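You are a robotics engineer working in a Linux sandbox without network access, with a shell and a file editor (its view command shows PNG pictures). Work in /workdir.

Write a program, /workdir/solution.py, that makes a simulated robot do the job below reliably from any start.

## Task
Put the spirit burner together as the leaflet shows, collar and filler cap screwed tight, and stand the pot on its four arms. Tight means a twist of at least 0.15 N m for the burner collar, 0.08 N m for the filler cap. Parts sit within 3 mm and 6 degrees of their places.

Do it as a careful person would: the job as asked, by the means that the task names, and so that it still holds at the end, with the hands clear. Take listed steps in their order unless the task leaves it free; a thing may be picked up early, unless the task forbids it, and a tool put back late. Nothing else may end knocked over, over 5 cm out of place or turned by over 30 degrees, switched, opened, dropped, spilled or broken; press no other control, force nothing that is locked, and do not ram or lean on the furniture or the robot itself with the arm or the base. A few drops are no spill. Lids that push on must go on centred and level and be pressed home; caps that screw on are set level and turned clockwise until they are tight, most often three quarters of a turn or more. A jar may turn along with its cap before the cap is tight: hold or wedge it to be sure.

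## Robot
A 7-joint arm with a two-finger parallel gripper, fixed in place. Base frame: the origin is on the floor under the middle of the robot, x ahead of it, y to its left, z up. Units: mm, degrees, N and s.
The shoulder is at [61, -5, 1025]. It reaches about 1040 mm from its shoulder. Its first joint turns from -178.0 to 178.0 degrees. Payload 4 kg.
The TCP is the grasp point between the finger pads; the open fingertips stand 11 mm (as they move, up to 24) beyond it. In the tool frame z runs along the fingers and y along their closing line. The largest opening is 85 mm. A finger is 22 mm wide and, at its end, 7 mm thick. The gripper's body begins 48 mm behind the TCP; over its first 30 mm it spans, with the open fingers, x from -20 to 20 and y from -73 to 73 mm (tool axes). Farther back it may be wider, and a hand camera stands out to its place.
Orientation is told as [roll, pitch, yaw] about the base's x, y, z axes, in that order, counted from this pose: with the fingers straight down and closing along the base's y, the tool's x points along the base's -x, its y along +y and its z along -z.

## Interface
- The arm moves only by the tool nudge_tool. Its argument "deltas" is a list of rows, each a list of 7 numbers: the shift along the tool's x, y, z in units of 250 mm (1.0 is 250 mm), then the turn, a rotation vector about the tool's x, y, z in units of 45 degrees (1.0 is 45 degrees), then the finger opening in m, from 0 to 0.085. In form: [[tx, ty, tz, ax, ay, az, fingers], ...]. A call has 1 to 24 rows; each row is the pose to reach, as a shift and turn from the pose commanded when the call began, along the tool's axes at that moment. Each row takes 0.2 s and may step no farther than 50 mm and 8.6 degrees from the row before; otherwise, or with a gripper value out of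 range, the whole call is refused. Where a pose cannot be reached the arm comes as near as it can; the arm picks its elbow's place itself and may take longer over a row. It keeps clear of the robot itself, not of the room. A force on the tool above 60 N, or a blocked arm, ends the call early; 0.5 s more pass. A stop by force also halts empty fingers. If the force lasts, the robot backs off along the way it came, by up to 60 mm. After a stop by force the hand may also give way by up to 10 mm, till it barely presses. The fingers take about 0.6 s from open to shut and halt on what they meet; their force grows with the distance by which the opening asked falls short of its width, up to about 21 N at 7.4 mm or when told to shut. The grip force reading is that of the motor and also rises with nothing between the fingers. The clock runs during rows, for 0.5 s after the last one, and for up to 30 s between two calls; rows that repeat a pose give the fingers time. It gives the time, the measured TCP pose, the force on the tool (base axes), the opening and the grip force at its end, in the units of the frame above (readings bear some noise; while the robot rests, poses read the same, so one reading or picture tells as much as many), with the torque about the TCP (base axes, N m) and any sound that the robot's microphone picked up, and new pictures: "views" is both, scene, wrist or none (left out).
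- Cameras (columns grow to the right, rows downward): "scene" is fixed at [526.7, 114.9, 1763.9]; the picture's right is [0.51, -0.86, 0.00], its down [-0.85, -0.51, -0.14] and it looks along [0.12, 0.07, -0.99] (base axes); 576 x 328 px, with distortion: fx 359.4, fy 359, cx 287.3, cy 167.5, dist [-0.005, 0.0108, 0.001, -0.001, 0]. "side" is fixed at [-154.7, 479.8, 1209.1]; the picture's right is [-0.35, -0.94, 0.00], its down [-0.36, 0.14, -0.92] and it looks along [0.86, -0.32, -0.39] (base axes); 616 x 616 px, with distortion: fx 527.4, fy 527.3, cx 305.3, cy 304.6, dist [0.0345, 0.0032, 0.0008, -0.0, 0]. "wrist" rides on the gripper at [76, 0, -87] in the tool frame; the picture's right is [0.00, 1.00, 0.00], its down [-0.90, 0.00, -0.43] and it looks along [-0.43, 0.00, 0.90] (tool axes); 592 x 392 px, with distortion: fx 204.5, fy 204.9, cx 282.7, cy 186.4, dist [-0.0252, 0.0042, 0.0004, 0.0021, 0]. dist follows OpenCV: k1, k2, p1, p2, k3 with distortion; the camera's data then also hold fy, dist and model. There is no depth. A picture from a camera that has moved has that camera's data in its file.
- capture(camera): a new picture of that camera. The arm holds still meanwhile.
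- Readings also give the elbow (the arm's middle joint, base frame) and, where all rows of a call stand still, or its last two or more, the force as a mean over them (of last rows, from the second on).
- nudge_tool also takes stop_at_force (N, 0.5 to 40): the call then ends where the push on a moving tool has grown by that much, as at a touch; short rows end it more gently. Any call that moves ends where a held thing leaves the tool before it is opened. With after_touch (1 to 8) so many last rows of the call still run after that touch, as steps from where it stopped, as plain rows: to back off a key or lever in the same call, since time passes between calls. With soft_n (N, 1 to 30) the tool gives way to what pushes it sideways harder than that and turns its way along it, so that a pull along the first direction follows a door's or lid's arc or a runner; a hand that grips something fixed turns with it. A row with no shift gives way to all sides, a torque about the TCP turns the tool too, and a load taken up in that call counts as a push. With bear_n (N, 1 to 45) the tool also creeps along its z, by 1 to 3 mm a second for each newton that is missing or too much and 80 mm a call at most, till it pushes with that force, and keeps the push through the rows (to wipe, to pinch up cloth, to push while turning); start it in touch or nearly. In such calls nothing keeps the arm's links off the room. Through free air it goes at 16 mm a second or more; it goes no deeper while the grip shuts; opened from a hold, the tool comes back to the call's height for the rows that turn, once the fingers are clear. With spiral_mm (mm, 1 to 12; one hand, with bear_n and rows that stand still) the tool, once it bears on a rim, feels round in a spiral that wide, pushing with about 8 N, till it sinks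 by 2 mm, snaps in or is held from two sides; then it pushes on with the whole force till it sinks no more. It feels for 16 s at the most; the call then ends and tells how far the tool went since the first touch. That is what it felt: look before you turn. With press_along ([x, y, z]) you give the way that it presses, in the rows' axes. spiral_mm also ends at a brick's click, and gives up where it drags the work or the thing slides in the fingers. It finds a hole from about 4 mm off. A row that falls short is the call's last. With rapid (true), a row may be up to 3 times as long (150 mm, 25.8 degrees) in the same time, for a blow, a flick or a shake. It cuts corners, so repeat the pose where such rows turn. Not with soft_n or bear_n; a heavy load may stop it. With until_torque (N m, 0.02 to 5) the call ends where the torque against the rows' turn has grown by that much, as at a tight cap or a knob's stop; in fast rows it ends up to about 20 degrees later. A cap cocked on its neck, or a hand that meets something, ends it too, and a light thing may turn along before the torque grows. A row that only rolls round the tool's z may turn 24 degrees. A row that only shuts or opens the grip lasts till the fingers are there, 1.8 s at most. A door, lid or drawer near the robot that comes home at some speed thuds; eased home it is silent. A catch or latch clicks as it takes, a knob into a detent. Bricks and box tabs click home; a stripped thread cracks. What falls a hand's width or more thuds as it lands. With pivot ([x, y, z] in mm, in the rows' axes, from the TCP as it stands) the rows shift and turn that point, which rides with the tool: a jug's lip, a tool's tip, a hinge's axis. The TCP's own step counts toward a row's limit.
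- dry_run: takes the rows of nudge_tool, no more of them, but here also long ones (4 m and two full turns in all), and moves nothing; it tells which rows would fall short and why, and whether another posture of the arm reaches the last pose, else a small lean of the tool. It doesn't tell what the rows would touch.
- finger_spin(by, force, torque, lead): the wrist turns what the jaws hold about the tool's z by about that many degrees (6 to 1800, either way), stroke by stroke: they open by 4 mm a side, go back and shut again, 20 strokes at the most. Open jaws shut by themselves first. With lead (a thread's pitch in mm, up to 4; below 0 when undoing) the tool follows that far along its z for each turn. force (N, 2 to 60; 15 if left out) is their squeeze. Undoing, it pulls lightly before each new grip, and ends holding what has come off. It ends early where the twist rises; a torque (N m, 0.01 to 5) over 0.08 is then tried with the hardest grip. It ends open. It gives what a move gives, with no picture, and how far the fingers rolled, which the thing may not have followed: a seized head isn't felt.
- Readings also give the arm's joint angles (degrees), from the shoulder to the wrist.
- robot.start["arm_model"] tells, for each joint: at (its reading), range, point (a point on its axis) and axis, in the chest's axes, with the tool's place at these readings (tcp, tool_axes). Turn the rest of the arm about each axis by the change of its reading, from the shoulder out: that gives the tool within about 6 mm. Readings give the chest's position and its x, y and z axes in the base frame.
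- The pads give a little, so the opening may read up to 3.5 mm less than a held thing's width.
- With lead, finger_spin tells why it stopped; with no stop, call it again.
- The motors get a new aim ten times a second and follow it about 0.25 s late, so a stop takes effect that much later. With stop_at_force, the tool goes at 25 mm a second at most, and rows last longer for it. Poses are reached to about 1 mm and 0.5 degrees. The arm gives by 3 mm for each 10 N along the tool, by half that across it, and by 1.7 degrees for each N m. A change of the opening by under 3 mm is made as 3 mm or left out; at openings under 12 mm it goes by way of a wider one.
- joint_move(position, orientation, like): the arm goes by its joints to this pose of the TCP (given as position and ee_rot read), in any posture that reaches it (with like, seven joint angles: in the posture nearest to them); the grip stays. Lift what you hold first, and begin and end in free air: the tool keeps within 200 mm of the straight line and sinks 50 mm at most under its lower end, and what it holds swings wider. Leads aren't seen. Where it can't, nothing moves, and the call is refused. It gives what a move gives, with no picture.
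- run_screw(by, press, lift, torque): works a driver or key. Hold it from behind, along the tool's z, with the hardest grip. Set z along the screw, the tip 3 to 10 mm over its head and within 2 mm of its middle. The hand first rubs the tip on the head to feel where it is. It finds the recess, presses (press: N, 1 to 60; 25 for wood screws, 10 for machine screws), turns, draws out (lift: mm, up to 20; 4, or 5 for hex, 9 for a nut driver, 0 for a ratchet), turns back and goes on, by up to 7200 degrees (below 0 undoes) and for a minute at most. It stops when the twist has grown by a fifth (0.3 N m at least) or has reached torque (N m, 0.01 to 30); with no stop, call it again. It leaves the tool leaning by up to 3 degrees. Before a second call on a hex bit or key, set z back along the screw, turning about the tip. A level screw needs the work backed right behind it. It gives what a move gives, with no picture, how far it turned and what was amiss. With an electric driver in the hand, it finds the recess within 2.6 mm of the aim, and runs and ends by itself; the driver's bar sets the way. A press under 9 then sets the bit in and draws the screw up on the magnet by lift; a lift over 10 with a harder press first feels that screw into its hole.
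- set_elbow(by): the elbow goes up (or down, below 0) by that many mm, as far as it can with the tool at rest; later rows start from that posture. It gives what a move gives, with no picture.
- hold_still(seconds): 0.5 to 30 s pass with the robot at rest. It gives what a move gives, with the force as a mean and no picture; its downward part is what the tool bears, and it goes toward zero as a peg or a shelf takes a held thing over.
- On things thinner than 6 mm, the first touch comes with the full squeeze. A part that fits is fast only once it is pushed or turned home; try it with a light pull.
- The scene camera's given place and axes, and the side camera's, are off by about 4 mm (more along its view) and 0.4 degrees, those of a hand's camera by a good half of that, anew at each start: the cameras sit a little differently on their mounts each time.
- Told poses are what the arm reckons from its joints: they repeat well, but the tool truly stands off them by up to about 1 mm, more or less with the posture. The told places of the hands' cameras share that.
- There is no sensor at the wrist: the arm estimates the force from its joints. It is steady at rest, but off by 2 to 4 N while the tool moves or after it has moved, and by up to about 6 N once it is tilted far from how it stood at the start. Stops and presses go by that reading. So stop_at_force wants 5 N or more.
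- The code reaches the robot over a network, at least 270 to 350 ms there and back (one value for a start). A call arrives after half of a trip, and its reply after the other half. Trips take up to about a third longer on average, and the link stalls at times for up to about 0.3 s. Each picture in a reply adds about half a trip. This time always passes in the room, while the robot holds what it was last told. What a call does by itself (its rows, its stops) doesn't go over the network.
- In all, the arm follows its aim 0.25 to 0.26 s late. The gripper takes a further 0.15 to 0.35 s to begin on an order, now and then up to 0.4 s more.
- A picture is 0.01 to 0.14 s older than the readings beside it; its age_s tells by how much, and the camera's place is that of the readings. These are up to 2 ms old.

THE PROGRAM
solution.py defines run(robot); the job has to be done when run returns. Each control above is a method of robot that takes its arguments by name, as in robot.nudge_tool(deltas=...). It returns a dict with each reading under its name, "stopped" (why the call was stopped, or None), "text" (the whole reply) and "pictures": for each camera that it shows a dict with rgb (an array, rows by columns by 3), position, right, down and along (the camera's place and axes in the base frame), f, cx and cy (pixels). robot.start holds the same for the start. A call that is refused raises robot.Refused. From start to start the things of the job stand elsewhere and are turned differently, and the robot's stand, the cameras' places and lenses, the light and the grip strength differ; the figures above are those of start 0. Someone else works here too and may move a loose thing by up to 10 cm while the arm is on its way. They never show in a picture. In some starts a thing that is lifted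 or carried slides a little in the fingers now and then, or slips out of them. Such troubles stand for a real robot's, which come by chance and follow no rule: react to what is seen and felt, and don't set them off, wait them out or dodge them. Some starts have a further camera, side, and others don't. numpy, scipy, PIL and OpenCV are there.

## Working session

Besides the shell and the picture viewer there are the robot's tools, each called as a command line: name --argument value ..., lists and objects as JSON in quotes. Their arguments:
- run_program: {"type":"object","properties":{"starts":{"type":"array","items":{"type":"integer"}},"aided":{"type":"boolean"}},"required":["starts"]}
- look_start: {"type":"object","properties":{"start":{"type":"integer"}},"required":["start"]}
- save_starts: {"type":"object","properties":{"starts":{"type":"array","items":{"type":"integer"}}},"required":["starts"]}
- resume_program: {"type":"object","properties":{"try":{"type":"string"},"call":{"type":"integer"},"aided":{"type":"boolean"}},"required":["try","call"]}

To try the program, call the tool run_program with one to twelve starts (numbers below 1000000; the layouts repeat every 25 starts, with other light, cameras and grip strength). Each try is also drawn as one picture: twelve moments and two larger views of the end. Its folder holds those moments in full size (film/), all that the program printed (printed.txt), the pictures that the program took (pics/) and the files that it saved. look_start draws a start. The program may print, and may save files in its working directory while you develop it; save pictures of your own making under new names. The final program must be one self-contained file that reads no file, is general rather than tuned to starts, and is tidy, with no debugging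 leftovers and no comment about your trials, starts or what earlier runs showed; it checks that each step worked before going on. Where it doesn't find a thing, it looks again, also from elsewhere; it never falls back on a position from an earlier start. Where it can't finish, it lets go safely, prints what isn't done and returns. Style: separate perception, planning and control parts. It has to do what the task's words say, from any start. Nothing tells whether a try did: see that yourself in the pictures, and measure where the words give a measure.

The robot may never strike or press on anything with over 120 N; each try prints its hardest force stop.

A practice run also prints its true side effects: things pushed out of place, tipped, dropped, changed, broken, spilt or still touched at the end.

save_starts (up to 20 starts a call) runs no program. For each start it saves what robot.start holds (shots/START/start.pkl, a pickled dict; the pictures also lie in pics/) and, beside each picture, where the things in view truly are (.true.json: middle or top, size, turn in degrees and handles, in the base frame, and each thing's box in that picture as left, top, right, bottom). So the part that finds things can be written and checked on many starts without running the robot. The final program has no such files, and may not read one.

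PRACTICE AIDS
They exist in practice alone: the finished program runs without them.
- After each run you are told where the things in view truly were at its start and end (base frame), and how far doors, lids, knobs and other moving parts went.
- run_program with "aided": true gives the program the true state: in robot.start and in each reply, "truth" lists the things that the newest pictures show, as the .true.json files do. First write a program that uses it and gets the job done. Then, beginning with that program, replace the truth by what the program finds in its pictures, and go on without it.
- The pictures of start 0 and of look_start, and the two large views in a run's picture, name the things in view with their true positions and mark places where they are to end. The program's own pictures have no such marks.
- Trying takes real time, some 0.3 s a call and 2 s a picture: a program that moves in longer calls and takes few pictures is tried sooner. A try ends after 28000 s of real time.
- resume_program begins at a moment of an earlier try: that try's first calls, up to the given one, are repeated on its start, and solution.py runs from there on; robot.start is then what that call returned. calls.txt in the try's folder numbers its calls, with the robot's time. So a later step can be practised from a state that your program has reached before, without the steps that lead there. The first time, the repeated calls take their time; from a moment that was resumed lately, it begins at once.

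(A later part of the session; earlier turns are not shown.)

```bash
cd /workdir && cat src/1_geometry.py src/2_catalogue.py src/5_planning.py
```

```text
"""Puts the spirit burner together and stands the pot on it.

Parts: geometry, catalogue (what the things look like), perception, planning, control and the job.
Units are mm, degrees, N and N m; places are in the robot's base frame unless said otherwise.
"""
import collections
import functools
import itertools
from dataclasses import dataclass, field

import cv2
import numpy as np
from scipy.spatial.transform import Rotation

# ======================================================================================
# Geometry
# ======================================================================================

X, Y, Z = np.eye(3)


def turn(vector):
    """The rotation matrix of a rotation vector."""
    return cv2.Rodrigues(np.radians(np.asarray(vector, float)))[0]


def turn_vector(matrix):
    return Rotation.from_matrix(matrix).as_rotvec(degrees=True)


def turn_between(a, b):
    """The rotation vector of the shortest turn from direction a to direction b."""
    axis = np.cross(a, b)
    if norm(axis) < 1e-9:
        return np.zeros(3) if a @ b > 0 else 180 * unit(np.cross(a, X if abs(a[0]) < 0.9 else Y))
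    return unit(axis) * angle_between(a, b)


def angle_between(a, b):
    return np.degrees(np.arctan2(norm(np.cross(a, b)), a @ b))


def norm(vectors):
    return np.linalg.norm(vectors, axis=-1)


def unit(vectors):
    return vectors / np.maximum(norm(vectors), 1e-12)[..., None]


def wrap(angle):
    return (angle + 180) % 360 - 180


def bearing(vector):
    return np.degrees(np.arctan2(vector[1], vector[0]))


def direction(angle):
    return np.array([np.cos(np.radians(angle)), np.sin(np.radians(angle)), 0])


def at_height(point, z):
    return np.array([point[0], point[1], z], float)


class Pose:
    """A rigid placement: position p and rotation matrix R."""

    def __init__(self, p=(0, 0, 0), R=np.eye(3)):
        self.p = np.array(p, float)
        self.R = R

    def __matmul__(self, other):
        return Pose(self.p + self.R @ other.p, self.R @ other.R)

    def inverse(self):
        return Pose(-self.p @ self.R, self.R.T)

    def shifted(self, shift):
        return Pose(self.p + shift, self.R)

    def turned(self, vector, centre):
        matrix = turn(vector)
        return Pose(centre + matrix @ (self.p - centre), matrix @ self.R)

    def to_outer(self, points):
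        return np.asarray(points) @ self.R.T + self.p

    def to_inner(self, points):
        return (np.asarray(points) - self.p) @ self.R

    @property
    def axis(self):
        return self.R[:, 2]

    @property
    def yaw(self):
        return bearing(self.R[:, 0])

    @property
    def tilt(self):
        return angle_between(self.axis, Z)


def upright(p, yaw=0):
    return Pose(p, turn(Z * yaw))


def along(start, end, spacing):
    """Evenly spread points between two ends."""
    count = int(np.clip(norm(end - start) / spacing, 2, 60))
    return start + (np.arange(count)[:, None] + 0.5) / count * (end - start)


class Lathe:
    """A turned solid. The (radius, height) profile runs up its outside and down its bore."""

    def __init__(self, profile, smooth=(), pose=Pose()):
        self.pose = pose
        profile = np.array(profile, float)
        walls = np.c_[profile[:-1], profile[1:]]
        level = walls[:, 1] == walls[:, 3]
        self.flats, self.walls = walls[level], walls[~level]
        self.outer_walls = self.walls[self.walls[:, 3] > self.walls[:, 1]]
        points, tangents, corners = [], [], []
        for index, (r, z) in enumerate(profile):
            angles = np.linspace(0, 2 * np.pi, int(np.clip(3 * r, 24, 140)), endpoint=False)
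            circle = np.c_[np.cos(angles), np.sin(angles), 0 * angles]
            corners.append(circle * r + Z * z)
            if r > 0 and index not in smooth:
                points.append(corners[-1])
                tangents.append(np.cross(Z, circle))
        self.rims = np.vstack(points), np.vstack(tangents)
        self.corners = np.vstack(corners)

    def edges(self, eye):
        """Points and tangents of the rims, and of the outline as seen from the eye."""
        points, tangents = [self.rims[0]], [self.rims[1]]
        for r0, z0, r1, z1 in self.outer_walls:
            cosine = (r0 + (r1 - r0) / (z1 - z0) * (eye[2] - z0)) / max(norm(eye[:2]), 1e-6)
            if z1 - z0 > 2.5 and abs(cosine) < 1:
                for side in (-1, 1):
                    out = direction(bearing(eye) + side * np.degrees(np.arccos(cosine)))
                    start, end = out * r0 + Z * z0, out * r1 + Z * z1
                    points.append(along(start, end, 1.5))
                    tangents.append(np.tile(unit(end - start), (len(points[-1]), 1)))
        return np.vstack(points), np.vstack(tangents)

    def depth(self, eye, rays):
        """How far each ray runs before it meets the solid."""
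        dx, dy, dz = rays.T[:, :, None]
        with np.errstate(all="ignore"):
            r0, z0, r1, _ = self.flats.T
            t = (z0 - eye[2]) / dz
            r = np.hypot(eye[0] + t * dx, eye[1] + t * dy)
            hits = [np.where(((r - r0) * (r - r1) <= 0) & (t > 0), t, np.inf)]
            r0, z0, r1, z1 = self.walls.T
            slope = (r1 - r0) / (z1 - z0)
            radius = r0 + slope * (eye[2] - z0)
            a = dx ** 2 + dy ** 2 - (slope * dz) ** 2
            b = eye[0] * dx + eye[1] * dy - radius * slope * dz
            root = np.sqrt(b * b - a * (eye[:2] @ eye[:2] - radius ** 2) - 1e-4)
            for t in ((-b - root) / a, (-b + root) / a):
                z = eye[2] + t * dz
                hits.append(np.where(((z - z0) * (z - z1) <= 0) & (t > 0), t, np.inf))
        return np.hstack(hits).min(1)

    def distance(self, points):
        """Signed distance to the solid, its bore counting as filled."""
        r, z = norm(points[:, :2])[:, None], points[:, 2:]
        r0, z0, r1, z1 = self.outer_walls.T
        out = r - r0 - (r1 - r0) * np.clip((z - z0) / (z1 - z0), 0, 1)
        beyond = np.maximum(z0 - z, z - z1)
        return np.where((out > 0) & (beyond > 0), np.hypot(out, beyond), np.maximum(out, beyond)).min(1)


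class Prism:
    """A convex (x, z) outline drawn out along y. One that is not solid is a mere drawing."""

    def __init__(self, outline, half_width, pose=Pose(), solid=True):
        self.pose, self.solid = pose, solid
        outline = cv2.convexHull(np.array(outline, np.float32))[:, 0].astype(float)
        ring = np.insert(outline, 1, 0, axis=1)
        sides = np.roll(ring, -1, 0) - ring
        normals = unit(np.cross(Y, sides))
        self.normals = np.vstack([normals, Y, -Y])
        self.offsets = np.r_[(normals * ring).sum(1), half_width, half_width]
        half = Y * half_width
        self.corners = np.vstack([ring - half, ring + half])
        self.lines = [line for a, b in zip(ring, ring + sides)
                      for line in ((a - half, b - half), (a + half, b + half), (a - half, a + half))]

    def rims(self):
        points = [along(start, end, 2) for start, end in self.lines]
        return np.vstack(points), np.vstack([np.tile(unit(p[1] - p[0]), (len(p), 1)) for p in points])

    def edges(self, eye):
        return self.rims

    def depth(self, eye, rays):
        slopes = rays @ self.normals.T
        with np.errstate(all="ignore"):
            t = (self.offsets - 0.02 - self.normals @ eye) / slopes
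        enter = np.where(slopes < 0, t, -np.inf).max(1)
        leave = np.where(slopes >= 0, t, np.inf).min(1)
        return np.where(self.solid & (enter < leave) & (enter > 0), enter, np.inf)

    def distance(self, points):
        return (points @ self.normals.T - self.offsets).max(1)


def block(x0, x1, half_width, z0, z1, pose=Pose(), solid=True):
    return Prism([(x0, z0), (x1, z0), (x1, z1), (x0, z1)], half_width, pose, solid)


class Shape:
    """Some solids that together make one thing."""

    def __init__(self, *solids):
        self.solids = solids
        self.corners = np.vstack([s.pose.to_outer(s.corners) for s in solids])
        self.middle = (self.corners.min(0) + self.corners.max(0)) / 2
        self.radius = norm(self.corners - self.middle).max()
        self.heart = (solids[0].corners.min(0) + solids[0].corners.max(0)) / 2

    def edges(self, eye):
        found = [(s.pose, *s.edges(s.pose.to_inner(eye))) for s in self.solids]
        return (np.vstack([pose.to_outer(points) for pose, points, _ in found]),
                np.vstack([tangents @ pose.R.T for pose, _, tangents in found]))

    def depth(self, eye, rays):
        return np.min([s.depth(s.pose.to_inner(eye), rays @ s.pose.R) for s in self.solids], axis=0)

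    def distance(self, points):
        return np.min([s.distance(s.pose.to_inner(points)) for s in self.solids], axis=0)


@dataclass(eq=False)
class Body:
    """A shape at a pose."""
    shape: Shape
    pose: Pose

    @property
    def middle(self):
        return self.pose.to_outer(self.shape.middle)

    @property
    def corners(self):
        return self.pose.to_outer(self.shape.corners)

    def hides(self, eye, points):
        """Which of the points lie behind this body as seen from the eye."""
        eye, points = self.pose.to_inner(eye), self.pose.to_inner(points)
        lengths, rays = norm(points - eye), unit(points - eye)
        hidden = norm(np.cross(rays, self.shape.middle - eye)) < self.shape.radius
        if hidden.any():
            hidden[hidden] = self.shape.depth(eye, rays[hidden]) < lengths[hidden] - 0.4
        return hidden

    def gap(self, points, limit):
        """The least distance from the points to this body, up to a limit."""
        near = points[norm(points - self.middle) < self.shape.radius + limit]
        return min(limit, self.shape.distance(self.pose.to_inner(near)).min()) if len(near) else limit


# ======================================================================================
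# Catalogue: the things of the job and the robot's hand. Each thing's origin is at its foot.
# ======================================================================================

PEG = np.array([43.0, 0, 0])
FILLER = np.array([0, -43.0, 0])
SOCKET_BEARINGS = (45, 135, 225, 315)
SOCKET_RADIUS = 66.0
BOARD_HALF = np.array([270.0, 150.0])
BOARD_THICKNESS = 12.0
TANK_RADIUS = 81.2
THREAD_LEAD = 1.5
THREAD_DEPTH = 4.4

TANK = Shape(
    Lathe([(82, 0), (TANK_RADIUS, 7.2), (55, 2), (55, 31), (54, 32), (25.4, 32.4), (23.4, 37), (10.4, 37),
           (9.7, 47.7), (7.4, 47.9), (7.4, 10), (0, 10)], smooth=(0, 3, 10)),
    Lathe([(5.8, 32), (5.2, 43), (3.4, 43.2), (0, 43.2)], pose=Pose(FILLER)),
    Lathe([(6.5, 32), (6.5, 41), (5.1, 46), (0, 46)], smooth=(1,), pose=Pose(PEG)),
    *[block(56.6, 75.3, 5.3, 2, 36, upright((0, 0, 0), b)) for b in SOCKET_BEARINGS],
    *[block(58.5, 73.5, 3.5, 10, 36, upright((0, 0, 0), b), solid=False) for b in SOCKET_BEARINGS])
WICK = Shape(Lathe([(0, 0), (6, 0), (6, 42), (5.3, 42), (5.3, 49), (4.3, 50), (0, 50)], smooth=(4,)))
SEAL = Shape(Lathe([(6.5, 0), (10.5, 0), (10.5, 4), (6.5, 4), (6.5, 0)], smooth=(4,)))
COLLAR = Shape(Lathe([(11, 0), (16, 0), (16, 18), (6.4, 18), (6.4, 14), (11, 14), (11, 0)], smooth=(5, 6)))
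CROWN = Shape(Lathe([(6.6, 0), (13.4, 0), (13.5, 13), (6.6, 9), (6.6, 0)], smooth=(4,)))
CAP = Shape(Lathe([(6.5, 0), (10.5, 0), (10.5, 19), (10, 19.6), (0, 19.6)], smooth=(2,)))
GUARD = Shape(Lathe([(0, 0), (29, 0), (29, 38), (25.8, 38), (25.8, 0.1), (0, 0.1)], smooth=(4,)))
SNUFFER = Shape(Lathe([(8.5, 0), (10.2, 0), (10.2, 18), (3.5, 27), (3.5, 30), (6.6, 30), (6.6, 38), (5.5, 40),
                       (0, 40)], smooth=(3, 4, 6)))
POT_ARM = Shape(block(-5.9, 5.9, 1.9, 0, 63.5), Prism([(-5.9, 63.5), (5.9, 63.5), (45.9, 68.7), (45.9, 75), (-5.9, 75)], 1.9))
POT = Shape(
    Lathe([(0, 0), (29.5, 0), (31, 4), (24.7, 47.5), (26.3, 64), (27.8, 66), (25.5, 66.2), (23.7, 47.5), (29, 2), (0, 2)],
          smooth=(1, 3, 4, 7, 8)),
    Lathe([(2.9, 0), (2.9, 21), (5.8, 21), (5.8, 82), (0, 82)], smooth=(0,), pose=Pose((24, 0, 49.8), turn(Y * 70.8))))
POT_MOUTH = Shape(Lathe([(0, 66), (25.5, 66), (25.5, 66.3), (0, 66.3)]))
WICK_BLOCK = Shape(block(-18, 18, 18, 0, 20))
RACK = Shape(block(-72, 72, 22, 0, 25))
BOARD = Shape(block(-BOARD_HALF[0], BOARD_HALF[0], BOARD_HALF[1], -BOARD_THICKNESS, 0))


def likely(*margins):
    return np.clip(0.5 + np.min(margins, axis=0) / 0.15, 0, 1)


# How well a pixel fits a colour, from its redness r, yellowness y and brightness v: logarithms, 0 for the board.
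COLOURS = {
    "red": lambda r, y, v: likely(r - 0.42, 0.25 * r + 0.1 - y),
    "copper": lambda r, y, v: likely(r - 0.35 * y - 0.2, y - 0.25 * r - 0.06),
    "brass": lambda r, y, v: likely(y - r - 0.28, r + 0.1),
    "wood": lambda r, y, v: likely(r - 0.1, 0.42 - r, y - 0.15, 0.28 + r - y),
    "grey": lambda r, y, v: likely(0.12 - abs(r), 0.15 - abs(y), v + 0.6, 0.35 - v),
    "dark": lambda r, y, v: likely(0.17 - abs(r), 0.22 - abs(y), (-0.36 - v) / 2),
    "steel": lambda r, y, v: likely(0.17 - abs(r), 0.25 - abs(y), (abs(v) - 0.25) / 2),
}


def attitudes(*tilts, about=Y):
    """Rotations that tilt a thing and then turn it round the vertical, from pairs of a tilt and a count."""
    return [turn(Z * 360 * k / count) @ turn(about * tilt) for tilt, count in tilts for k in range(count)]


ANY_TILT = attitudes((0, 1), (30, 8), (60, 12), (92, 16), (120, 12), (150, 8), (180, 1))


@dataclass(eq=False)
class Hold:
    """A way to grip a part: the pads press on a line through a centre, from any of some closing directions."""
    closings: list
    line: np.ndarray
    centre: np.ndarray
    length: float
    width: float
    depth: float


def by_side(low, high, tips, width, closings=range(0, 360, 15)):
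    """A hold on the side between two heights, best with the fingertips at a third."""
    middle = (low + high) / 2
    return Hold([direction(c) for c in closings], Z, Z * middle, high - low, width, middle - tips)


def by_ends(height, diameter):
    return Hold([Z, -Z], -X, Z * height / 2, diameter, height, diameter / 4)


@dataclass(eq=False)
class Thing:
    """A loose thing. A part has a seat in the tank's frame and is let down to it from the height entry."""
    name: str
    shape: Shape
    colour: str
    holds: tuple = ()
    seat: Pose = None
    entry: float = 0
    torque: float = 0
    keyed: bool = False
    reversible: bool = False
    tipping: float = 0
    blank: Shape = None
    attitudes: list = field(default_factory=lambda: ANY_TILT)


TUBE = Thing("wick tube", WICK, "steel", (by_side(22, 42, 35.5, 12),), Pose(Z * 14), 48, tipping=14)
ARMS = [Thing(f"pot arm {number}", POT_ARM, "dark",
              (by_side(51, 75, 53, 4, (90, 270)), by_side(38, 58, 40, 12, (0, 180))),
              upright(direction(socket) * SOCKET_RADIUS + Z * 14, socket + 180), 36, keyed=True,
              attitudes=attitudes((90, 24), (-90, 24), about=X))
        for number, socket in enumerate(SOCKET_BEARINGS, 1)]
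PARTS = [
    TUBE,
    Thing("fibre seal", SEAL, "red", (by_side(0, 4, 0.8, 21),), Pose(Z * 48), 64, reversible=True, tipping=79),
< truncated lines 380-526 >
...-= least < np.inf
        if cost >= least or patience < 0:
            break
        further, result = appraise(item)
        if cost + further < least:
            least, best = cost + further, result
    return least, best


@functools.lru_cache(maxsize=None)
def hand_points(opening):
    """Points all over the hand, and how far each has to stay from the ground."""
    solids = (*fingers(opening).solids, *HAND_BODY)
    margins = [0.6] * 2 + [1.5] * 6 + [8] * (len(solids) - 8)
    points = [s.pose.to_outer(np.vstack([s.corners[:12], s.rims[0][::1 + int(np.sqrt(2 * margin))]]))
              for s, margin in zip(solids, margins)]
    tips = itertools.product((-PAD_HALF_WIDTH, PAD_HALF_WIDTH), (-opening / 2 - 4, opening / 2 + 4), [tip_reach(opening)])
    points[0] = np.vstack([points[0], list(tips)])
    return np.vstack(points), np.concatenate([np.full(len(p), margin) for p, margin in zip(points, margins)])


@functools.lru_cache(maxsize=None)
def bites(hold, pitch):
    """Where the hold's centre may lie on the pads, with the tool pitched against its line; each with a cost."""
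    line = np.linspace(-0.5, 0.5, 25) * hold.length

    def contact(side, depth, angle):
        back = depth + line * np.cos(np.radians(angle))
        inside = np.min([PAD_HALF_WIDTH - abs(side + line * np.sin(np.radians(angle))), back, PAD_LENGTH - back], axis=0)
        return np.clip(inside / 4, 0, 1).mean() * (inside.max() > 1.5)

    found = []
    for side, deeper in itertools.product((0, -3, 3, -6, 6, -9, 9), np.arange(-9, 9.1, 1.5)):
        share = contact(side, hold.depth + deeper, pitch) / contact(0, hold.depth, 0)
        if share > 0.15:
            cost = 3 * max(0, 1 - share) + (side / 8) ** 2 + abs(deeper) / 10
            found.append((cost, np.array([side, 0, tip_reach(hold.width) - hold.depth - deeper])))
    return found


def settings(part, axis):
    """The tool's leans that set a part down, given its axis in the tool's frame. Each comes with a cost, which counts
    the further grips that it takes to stand the part up."""
    found = []
    for lean in np.arange(-50, 51, 2.5):
        tilt = angle_between(DOWN @ turn(Y * lean) @ axis, Z)
        steep = abs(lean) / 100 + max(0, abs(lean) - 42) / 8
        if tilt < 0.45 * part.tipping:
            found.append((steep + 4 * tilt / part.tipping, lean))
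        elif 80 < tilt < 110:
            found.append((steep + REGRIP_COST + abs(tilt - 92) / 15, lean))
        elif tilt > 170:
            found.append((steep + 2 * REGRIP_COST + (180 - tilt) / 15, lean))
    return sorted(found)[:5]


@dataclass
class Grip:
    """A part in the hand: its pose in the tool's frame, and whether it can go straight to its seat so."""
    part: Thing
    held: Pose
    width: float
    opening: float
    direct: bool
    first_seen: Pose = None

    @property
    def screwing(self):
        """Whether the part is one that screws on, and lies on the tool's axis."""
        return bool(self.part.torque) and self.held.tilt > 178 and norm(self.held.p[:2]) < 1.2


def central_grip(part):
    """The plain grip from above."""
    hold = part.holds[0]
    return Grip(part, Pose(Z * (hold.centre[2] + tip_reach(hold.width) - hold.depth), DOWN), hold.width, hold.width + 12, True)


class Planner:
    """Chooses where to look from, how to grip, where to set down and which way to go."""

    def __init__(self, bench):
        self.bench = bench

    def trespass(self, points):
        beyond, heights = self.bench.beyond(points), points[:, 2] - self.bench.level
        return sum(beyond[(heights > low) & (heights <= high)].max(initial=free) - free for low, high, free in LEEWAY) / 10

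    def crowding(self, points, room, without=None):
        """0 where the points have that much room to all things, more as they come closer, infinite at a touch."""
        gaps = np.array([body.gap(points, room) for body in self.bench.bodies(without)])
        return np.inf if gaps.min() < 0.3 else 3 * ((1 - gaps / room) ** 2).sum()

    def hazard(self, tool, opening, room, without=None):
        points, margins = hand_points(round(opening))
        points = tool.to_outer(points)
        if (points[:, 2] - margins < self.bench.ground(points, 1)).any():
            return np.inf
        return self.crowding(points, room, without)

    def exposure(self, tool, opening, room, without=None):
        """All that speaks against a pose of the hand."""
        return self.trespass(tool.to_outer(hand_points(round(opening))[0])) + self.hazard(tool, opening, room, without)

    def route(self, start, goal, joint, opening, grip=None):
        """Poses from the start to the goal, no higher than it takes to keep clear."""
        def appraise(vias):
            poses, cost = passage(start, vias, joint, 18), 0
            for tool in poses[:-1]:
                points = tool.to_outer(hand_points(round(opening))[0])
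                if grip:
                    points = np.vstack([points, (tool @ grip.held).to_outer(grip.part.shape.corners)])
                low = max(0, self.bench.level + 20 - points[:, 2].min()) / 5
                out_of_reach = not LEAST_REACH - 8 < norm(to_wrist(tool)) < MOST_REACH + 2
                cost += min(self.crowding(points, 20), 300) + self.trespass(points) + low + 100 * out_of_reach
            return cost / 3, passage(start, vias, joint)

        board, options = self.bench.board.pose, [(0, [goal])]
        inner = np.r_[np.maximum(BOARD_HALF - 100, 0), 0]
        middle = board.to_outer(np.clip(board.to_inner((start.p + goal.p) / 2), -inner, inner))
        for level in {max(start.p[2], goal.p[2], self.bench.level + rise) for rise in (0, 90, 120, 150, 190, 230)}:
            up, over = (within_reach(Pose(at_height(end.p, level), end.R)) for end in (start, goal))
            turning_round = [within_reach(Pose(at_height(middle, level), end.R)) for end in (start, goal)]
            climb = (2 * level - start.p[2] - goal.p[2]) / 300
            options += [(climb + 0.1, [up, over, goal]), (climb + 1, [up, *turning_round, over, goal])]
        return cheapest(options, appraise)[1]

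    def vantage(self, start, point, size, eyes):
        """The best pose for seeing all within a size of a point from one of the eyes, pairs of a cost and a place."""
        outward = np.cross(unit(at_height(point - SHOULDER, 0)), Z)
        around = point + size * np.array([X, -X, Y, -Y, 0 * Z])
        options = []
        for heading, lean in itertools.product(range(0, 360, 30), (0, 15, 30)):
            axes = turn(outward * lean) @ pointing_down(heading)
            extra = lean / 40 + turning(start, Pose(point, axes))
            for cost, eye in eyes:
                x, y, z = (point - eye) @ axes @ CAMERA_MOUNT.R
                if abs(x) < 0.85 * z and 1.6 * size - 0.7 * z < y < 0.6 * z:
                    options.append((cost + extra, Pose(eye - axes @ CAMERA_MOUNT.p, axes)))

        def appraise(tool):
            cost = strain(tool)
            if cost < np.inf:
                eye = tool.to_outer(CAMERA_MOUNT.p)
                blockers = [Body(fingers(round(FULL_OPENING)), tool),
                            *[body for body in self.bench.bodies() if body.gap(around, 2) == 2]]
                cost += 3 * np.any([body.hides(eye, around) for body in blockers], axis=0).mean()
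                cost += self.exposure(tool, FULL_OPENING, 25)
            return cost, tool

        return cheapest(options, appraise)[1]

    def lookouts(self, start, body, count):
        """Poses that show a body from near by and from different sides."""
        point, size = body.middle, max(15, 0.6 * body.shape.radius)
        rays = [turn(Z * side) @ turn(Y * slant) @ Z for slant in (20, 36) for side in range(0, 360, 30)] + [Z]
        chosen, poses = [], []
        for _ in range(count):
            eyes = []
            for ray, rise in itertools.product(rays, (0, 40, 90)):
                apart = min([angle_between(ray, other) for other in chosen] or [20 + angle_between(ray, Z)])
                eyes.append((max(0, 55 - apart) / 15 + rise / 50, point + ray / ray[2] * (118 + 1.6 * size + rise)))
            tool = self.vantage(poses[-1] if poses else start, point, size, eyes)
            if tool is not None:
                poses.append(tool)
                chosen.append(unit(tool.to_outer(CAMERA_MOUNT.p) - point))
        return poses

    def stations(self, round_number):
        """Two rows of poses that show the board and its edges from above, other ones in each round."""
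        board = self.bench.board.pose
        if board.to_inner(SHOULDER)[1] > 0:
            board = board @ upright(0 * Z, 180)
        shift, swing = ((0, 0), (40, 25), (-40, -25))[round_number % 3]
        row, axes = np.array([-230, -80, 80, 230]) + shift, pointing_down(board.yaw + 90 + swing)
        eyes = [(x, -75, 300) for x in row[::-1]] + [(x, 135, 300) for x in row]
        return [within_reach(Pose(board.to_outer(eye) - axes @ CAMERA_MOUNT.p, axes)) for eye in eyes]

    def grip(self, start, part, body):
        """The best grip on a part: one that takes it to its seat, else one that sets it down in a better way."""
        options = []
        for hold in part.holds:
            hand = hand_points(round(hold.width + 14))[0]
            for closing, pitch in itertools.product(hold.closings, PITCHES):
                approach = turn(closing * pitch) @ -hold.line
                lean = angle_between(body.pose.R @ approach, -Z)
                if lean > MOST_LEAN:
                    continue
                axes = np.array([np.cross(closing, approach), closing, approach])
                tool = body.pose @ Pose(hold.centre + approach * (hold.depth - tip_reach(hold.width)), axes.T)
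                cost = max(strain(tool), strain(tool.shifted(Z * LIFT)), strain(tool @ Pose(-Z * 45)))
                cost += lean / 50 + turning(start, tool) + 4 * abs(tool.R[2, 1]) + self.trespass(tool.to_outer(hand))
                standing = body.pose.tilt < 5 and abs(pitch) <= 30
                if hold.line[2] and (standing or not part.tipping):
                    options.append((cost + abs(pitch) / 30 + bool(pitch and part.torque), (hold, pitch, axes, True)))
                for further, _ in settings(part, axes[:, 2])[:1] if part.tipping else ():
                    options.append((cost + REGRIP_COST + further, (hold, pitch, axes, False)))
        return cheapest(options, lambda option: self.appraise_grip(part, body, *option), 60)[1]

    def appraise_grip(self, part, body, hold, pitch, axes, direct):
        """The cost and the grip for the best place of the part on the pads, with the tool turned as given."""
        def appraise(option):
            place, spare = option
            grip = Grip(part, Pose(place - axes @ hold.centre, axes), hold.width, hold.width + spare, direct)
            tool = body.pose @ grip.held.inverse()
            for opening, back in ((grip.width, 0), (grip.opening, 0), (grip.opening, 12), (grip.opening, 30)):
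                points, margins = hand_points(round(opening))
                points = tool.to_outer(points - Z * back)
                if (points[:, 2] - margins < self.bench.ground(points, 1)).any():
                    return np.inf, None
                if opening > grip.width and body.gap(points, 1.5) < 1.5:
                    return np.inf, None
            return max(self.hazard(tool.shifted(tool.axis * -back), grip.opening, 6, part) for back in (0, 15, 35)), grip

        options = [(bite_cost + spare_cost, (place, spare)) for bite_cost, place in bites(hold, pitch)
                   for spare_cost, spare in ((0, 14), (0.6, 8)) if not (direct and place[0] and part.torque)]
        cost, grip = cheapest(options, appraise, 12)
        if grip and direct:
            seating = self.seating(body.pose @ grip.held.inverse(), grip, patience=0)[0]
            cost += seating if part.keyed or seating == np.inf else 0
        return cost, grip

    def seating(self, start, grip, patience=72):
        """The cost and the pose, in the tank's frame, of the tool with the part on its seat. For a part that screws
        on, that is where each stroke begins."""
        part, tank = grip.part, self.bench.tank.pose
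        tools = [tank @ part.seat @ upright(0 * Z, yaw) @ grip.held.inverse()
                 for yaw in ([0] if part.keyed else range(0, 360, 5 if grip.screwing else 15))]

        def appraise(tool):
            stroke = np.linspace(0, STROKE, 5) if grip.screwing else [0]
            poses = [tool.turned(-Z * angle, tool.p) for angle in stroke]
            cost = max(map(strain, [*poses, tool.shifted(Z * (part.entry + HOVER - part.seat.p[2]))]))
            if cost < np.inf:
                cost += max(self.exposure(pose, grip.width + 12, 8, part) for pose in poses)
            return cost, tank.inverse() @ tool

        return cheapest([(turning(start, tool) / 2, tool) for tool in tools], appraise, patience)

    def resting(self, start, grip):
        """The tool's pose for setting a part down on a free spot of the board, as nearly upright as may be."""
        part, bench = grip.part, self.bench
        places = bench.board.pose.to_outer(grid(*(BOARD_HALF - 45), 25).reshape(-1, 3))
        free = np.min([body.shape.distance(body.pose.to_inner(places + Z * 4)) for body in bench.bodies(part)], axis=0)
        costs = norm(places - start.p) / 400 + np.maximum(0, part.shape.radius + 55 - free) / 15
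        hand, margins = hand_points(round(grip.width))
        options = []
        for cost, lean in settings(part, grip.held.axis) or [(0, 0)]:
            leaning = Pose(R=DOWN @ turn(Y * lean))
            body = Body(part.shape, leaning @ grip.held)
            foot = body.corners[:, 2].min()
            lowest = min(foot, (leaning.to_outer(hand)[:, 2] - margins).min())
            leaning = leaning.shifted(-at_height(body.pose.to_outer(part.shape.heart), lowest))
            for index, heading in itertools.product(np.argsort(costs)[:30], range(0, 360, 30)):
                tool = upright(places[index], heading) @ leaning
                options.append((cost + (foot - lowest) / 5 + costs[index] + turning(start, tool), (tool, places[index])))

        def appraise(option):
            tool, place = option
            body = Body(part.shape, tool @ grip.held)
            cost = max(strain(tool), strain(tool.shifted(Z * 60)))
            if cost < np.inf:
                cost += self.exposure(tool.shifted(Z), grip.opening, 20, part) + self.crowding(body.corners, 25, part)
            if cost < np.inf and body.pose.tilt > 60:
                other_side = upright(place, 180) @ Pose(tool.p - place + Z * 10, tool.R)
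                other_side = other_side.turned(other_side.axis * 180, other_side.p)
                cost += min(6, self.exposure(other_side, grip.opening, 10, part))
            return cost, tool

        return cheapest(options, appraise)[1]
```

```bash
cd /workdir && sed -n '108,168p' src/2_catalogue.py && sed -n '1,105p' src/5_planning.py
```

```text
        for number, socket in enumerate(SOCKET_BEARINGS, 1)]
PARTS = [
    TUBE,
    Thing("fibre seal", SEAL, "red", (by_side(0, 4, 0.8, 21),), Pose(Z * 48), 64, reversible=True, tipping=79),
    Thing("burner collar", COLLAR, "brass", (by_side(0, 18, 7, 31.5), by_ends(18, 32)), Pose(Z * 38), 64,
          torque=0.24, tipping=60),
    Thing("flame crown", CROWN, "dark", (by_side(0, 13, 3, 27), by_ends(13, 26)), Pose(Z * 56), 64, tipping=60),
    Thing("filler cap", CAP, "red", (by_side(0, 19.6, 8, 21), by_ends(19.6, 21)), Pose(FILLER + Z * 32.6), 44,
          torque=0.14, tipping=46),
    Thing("wind guard", GUARD, "steel", (by_side(10, 38, 24, 58), by_ends(38, 58)), Pose(Z * 32), 70,
          reversible=True, tipping=55),
    Thing("copper snuffer", SNUFFER, "copper", (by_side(0, 18, 8, 21), by_ends(40, 12)), Pose(PEG + Z * 32), 47,
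          tipping=30),
    *ARMS,
    Thing("pot", POT, "copper", (by_side(34, 66, 34, 55),), Pose(Z * 88), 90, keyed=True, tipping=40, blank=POT_MOUTH,
          attitudes=attitudes((0, 72)) + attitudes((95, 30), (-95, 30), about=X)),
]
# Each holder with the parts that it may hold, and its slots.
HOLDERS = {
    Thing("arm rack", RACK, "wood", keyed=True, attitudes=attitudes((0, 36))[:18]):
        (ARMS, [[upright((x, 0, 5), yaw) @ Pose(R=turn(Y * 2)) for yaw in (90, -90)] for x in (-57, -19, 19, 57)]),
    Thing("wick block", WICK_BLOCK, "wood", keyed=True, attitudes=attitudes((0, 24))[:6]):
        ([TUBE], [[Pose(Z * 5)]]),
}

FULL_OPENING = 85.0
PAD_HALF_WIDTH = 11.0
PAD_LENGTH = 37.5
UPPER_ARM, FOREARM, WRIST_LENGTH = 420.8, 314.4, 309.5
SHOULDER = np.array([60.0, 0, 1025])
CAMERA_MOUNT = Pose((75.7, 0, -87), turn(Y * -25.53) @ turn(Z * 90))
FINGER_FRAMES = [upright((0, 0, 0), side) for side in (90, -90)]
HAND_BODY = (
    block(35, 80, 46, -172, -143), block(-55, -30, 17, -127, -88),
    Prism([(66, -88), (88, -78), (98, -103), (76, -115), (35, -128), (35, -118)], 14),
    Lathe([(0, -355), *[(46, z) for z in range(-355, -190, 20)], (42, -170), (38, -140), (38, -110), (0, -110)]))


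def tip_reach(opening):
    """How far the fingertips stand beyond the TCP."""
    return np.interp(opening, (0, 12, 21, 32, 45, 60, 72, 85), (24, 24, 23.8, 23.1, 21.5, 18.6, 15.5, 11.1))


def pads(opening):
    tip = tip_reach(opening)
    half = [(PAD_HALF_WIDTH, tip - PAD_LENGTH), (PAD_HALF_WIDTH, tip - 3.7), (PAD_HALF_WIDTH - 2.5, tip)]
    outline = [(side * x, z) for x, z in half for side in (1, -1)]
    return [Prism(outline, 3.35, Pose(Y * side * (opening / 2 + 3.45))) for side in (1, -1)]


@functools.lru_cache(maxsize=None)
def fingers(opening):
    """The pads, the links that carry them and the palm."""
    tip, y = tip_reach(opening), opening / 2
    links = [([(y + 7, tip - 4), (y + 12, tip - 7), (y + 14, tip - 36), (y + 7, tip - 38)], 8),
             ([(y + 2, tip - 39), (y + 14, tip - 32), (y + 32, tip - 46), (69, -66), (69, -96), (y + 2, tip - 50)], 14),
             ([(y + 2, tip - 40), (y + 12, tip - 37), (y + 15, tip - 46), (19, -82), (6, -74)], 20)]
    return Shape(*pads(opening), *[Prism(*link, frame) for link in links for frame in FINGER_FRAMES],
                 block(-34, 34, 42, -105, -64))


# ======================================================================================
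# Planning
# ======================================================================================

DOWN = np.diag([1.0, -1, -1])
MOST_ROLL = 162
MOST_LEAN = 60
LEAST_REACH, MOST_REACH = 270, 731
LIFT = 30
HOVER = 10
PITCHES = [*np.arange(-180, -20, 7.5), *range(-20, 21, 4), *np.arange(22.5, 180, 7.5)]
REGRIP_COST = 4
STROKE = 100
# The board's surroundings are not known. For bands of height over the board: how far beyond its edge the hand may go.
LEEWAY = ((-np.inf, 68, 26), (68, 195, 40), (195, 285, 140))


def pointing_down(heading):
    """The tool's axes with the fingers straight down and the camera's side toward a heading."""
    return turn(Z * heading) @ DOWN


def lean_and_heading(axes):
    lean = turn_between(-Z, axes[:, 2])
    return lean, bearing(turn(-lean) @ axes[:, 0])


def plain_roll(tool):
    """About what the last joint reads at a pose that does not lean."""
    return wrap(lean_and_heading(tool.R)[1] - bearing(tool.p - SHOULDER))


def to_wrist(tool):
    return tool.p - WRIST_LENGTH * tool.axis - SHOULDER


def strain(tool):
    """0 where the arm takes a pose with ease, more near its limits and infinite beyond them."""
    reach = to_wrist(tool)
    length, left = norm(reach), unit(np.cross(Z, reach))
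    if not LEAST_REACH < length < MOST_REACH or norm(reach[:2]) < 150:
        return np.inf
    dip = np.arccos((length ** 2 + FOREARM ** 2 - UPPER_ARM ** 2) / (2 * length * FOREARM))
    forearm = turn(left * np.degrees(dip)) @ unit(reach)
    hinge = np.cross(forearm, tool.axis)
    hinge *= np.copysign(1, hinge @ left)
    roll = np.degrees(np.arctan2(tool.R[:, 0] @ hinge, tool.R[:, 0] @ np.cross(tool.axis, hinge)))
    roll, bend = max(abs(roll), abs(plain_roll(tool))), angle_between(forearm, tool.axis)
    if roll > MOST_ROLL or bend > 110:
        return np.inf
    swing = angle_between(hinge, left)
    return max(0, roll - 100) / 40 + max(0, length - 710) / 25 + max(0, bend - 95) / 15 + max(0, swing - 45) / 30


def within_reach(tool):
    """The pose leaned outward as little as it takes to reach it."""
    outward = np.cross(unit(at_height(tool.p - SHOULDER, 0)), Z)
    leaned = (tool.turned(outward * lean, tool.p) for lean in range(0, 45, 2))
    return next((pose for pose in leaned if norm(to_wrist(pose)) < MOST_REACH - 6), tool)


def turning(start, goal):
    """The cost of rolling the wrist from one pose to another."""
    return abs(plain_roll(goal) - plain_roll(start)) / 200


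def passage(start, goals, joint, step=45, swing=8):
    """Poses along straight lines through the goals, turning the way that keeps the last joint in range."""
    poses, roll = [], joint + wrap(plain_roll(start) - joint)
    for goal in goals:
        (lean, heading), (new_lean, new_heading) = lean_and_heading(start.R), lean_and_heading(goal.R)
        change = wrap(new_heading - heading)
        if abs(change) > 20:
            change += 360 * round((plain_roll(goal) - roll - change) / 360)
        count = int(max(norm(goal.p - start.p) / step, np.hypot(change, 1.3 * norm(new_lean - lean)) / swing)) + 1
        for share in np.arange(1, count + 1) / count:
            axes = turn(lean + share * (new_lean - lean)) @ pointing_down(heading + share * change)
            poses.append(Pose(start.p + share * (goal.p - start.p), axes))
        start, roll = goal, roll + change + wrap(plain_roll(goal) - roll - change)
    return poses


def cheapest(options, appraise, patience=400):
    """The best of the options, pairs of a cost and an item. appraise gives an item's further cost and its result.

    Once one will do, only so many more are tried as patience allows.
    """
    least, best = np.inf, None
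    for cost, item in sorted(options, key=lambda option: option[0]):
        patience -= least < np.inf
        if cost >= least or patience < 0:
            break
        further, result = appraise(item)
        if cost + further < least:
            least, best = cost + further, result
    return least, best


@functools.lru_cache(maxsize=None)
def hand_points(opening):
    """Points all over the hand, and how far each has to stay from the ground."""
    solids = (*fingers(opening).solids, *HAND_BODY)
    margins = [0.6] * 2 + [1.5] * 6 + [8] * (len(solids) - 8)
    points = [s.pose.to_outer(np.vstack([s.corners[:12], s.rims[0][::1 + int(np.sqrt(2 * margin))]]))
              for s, margin in zip(solids, margins)]
```

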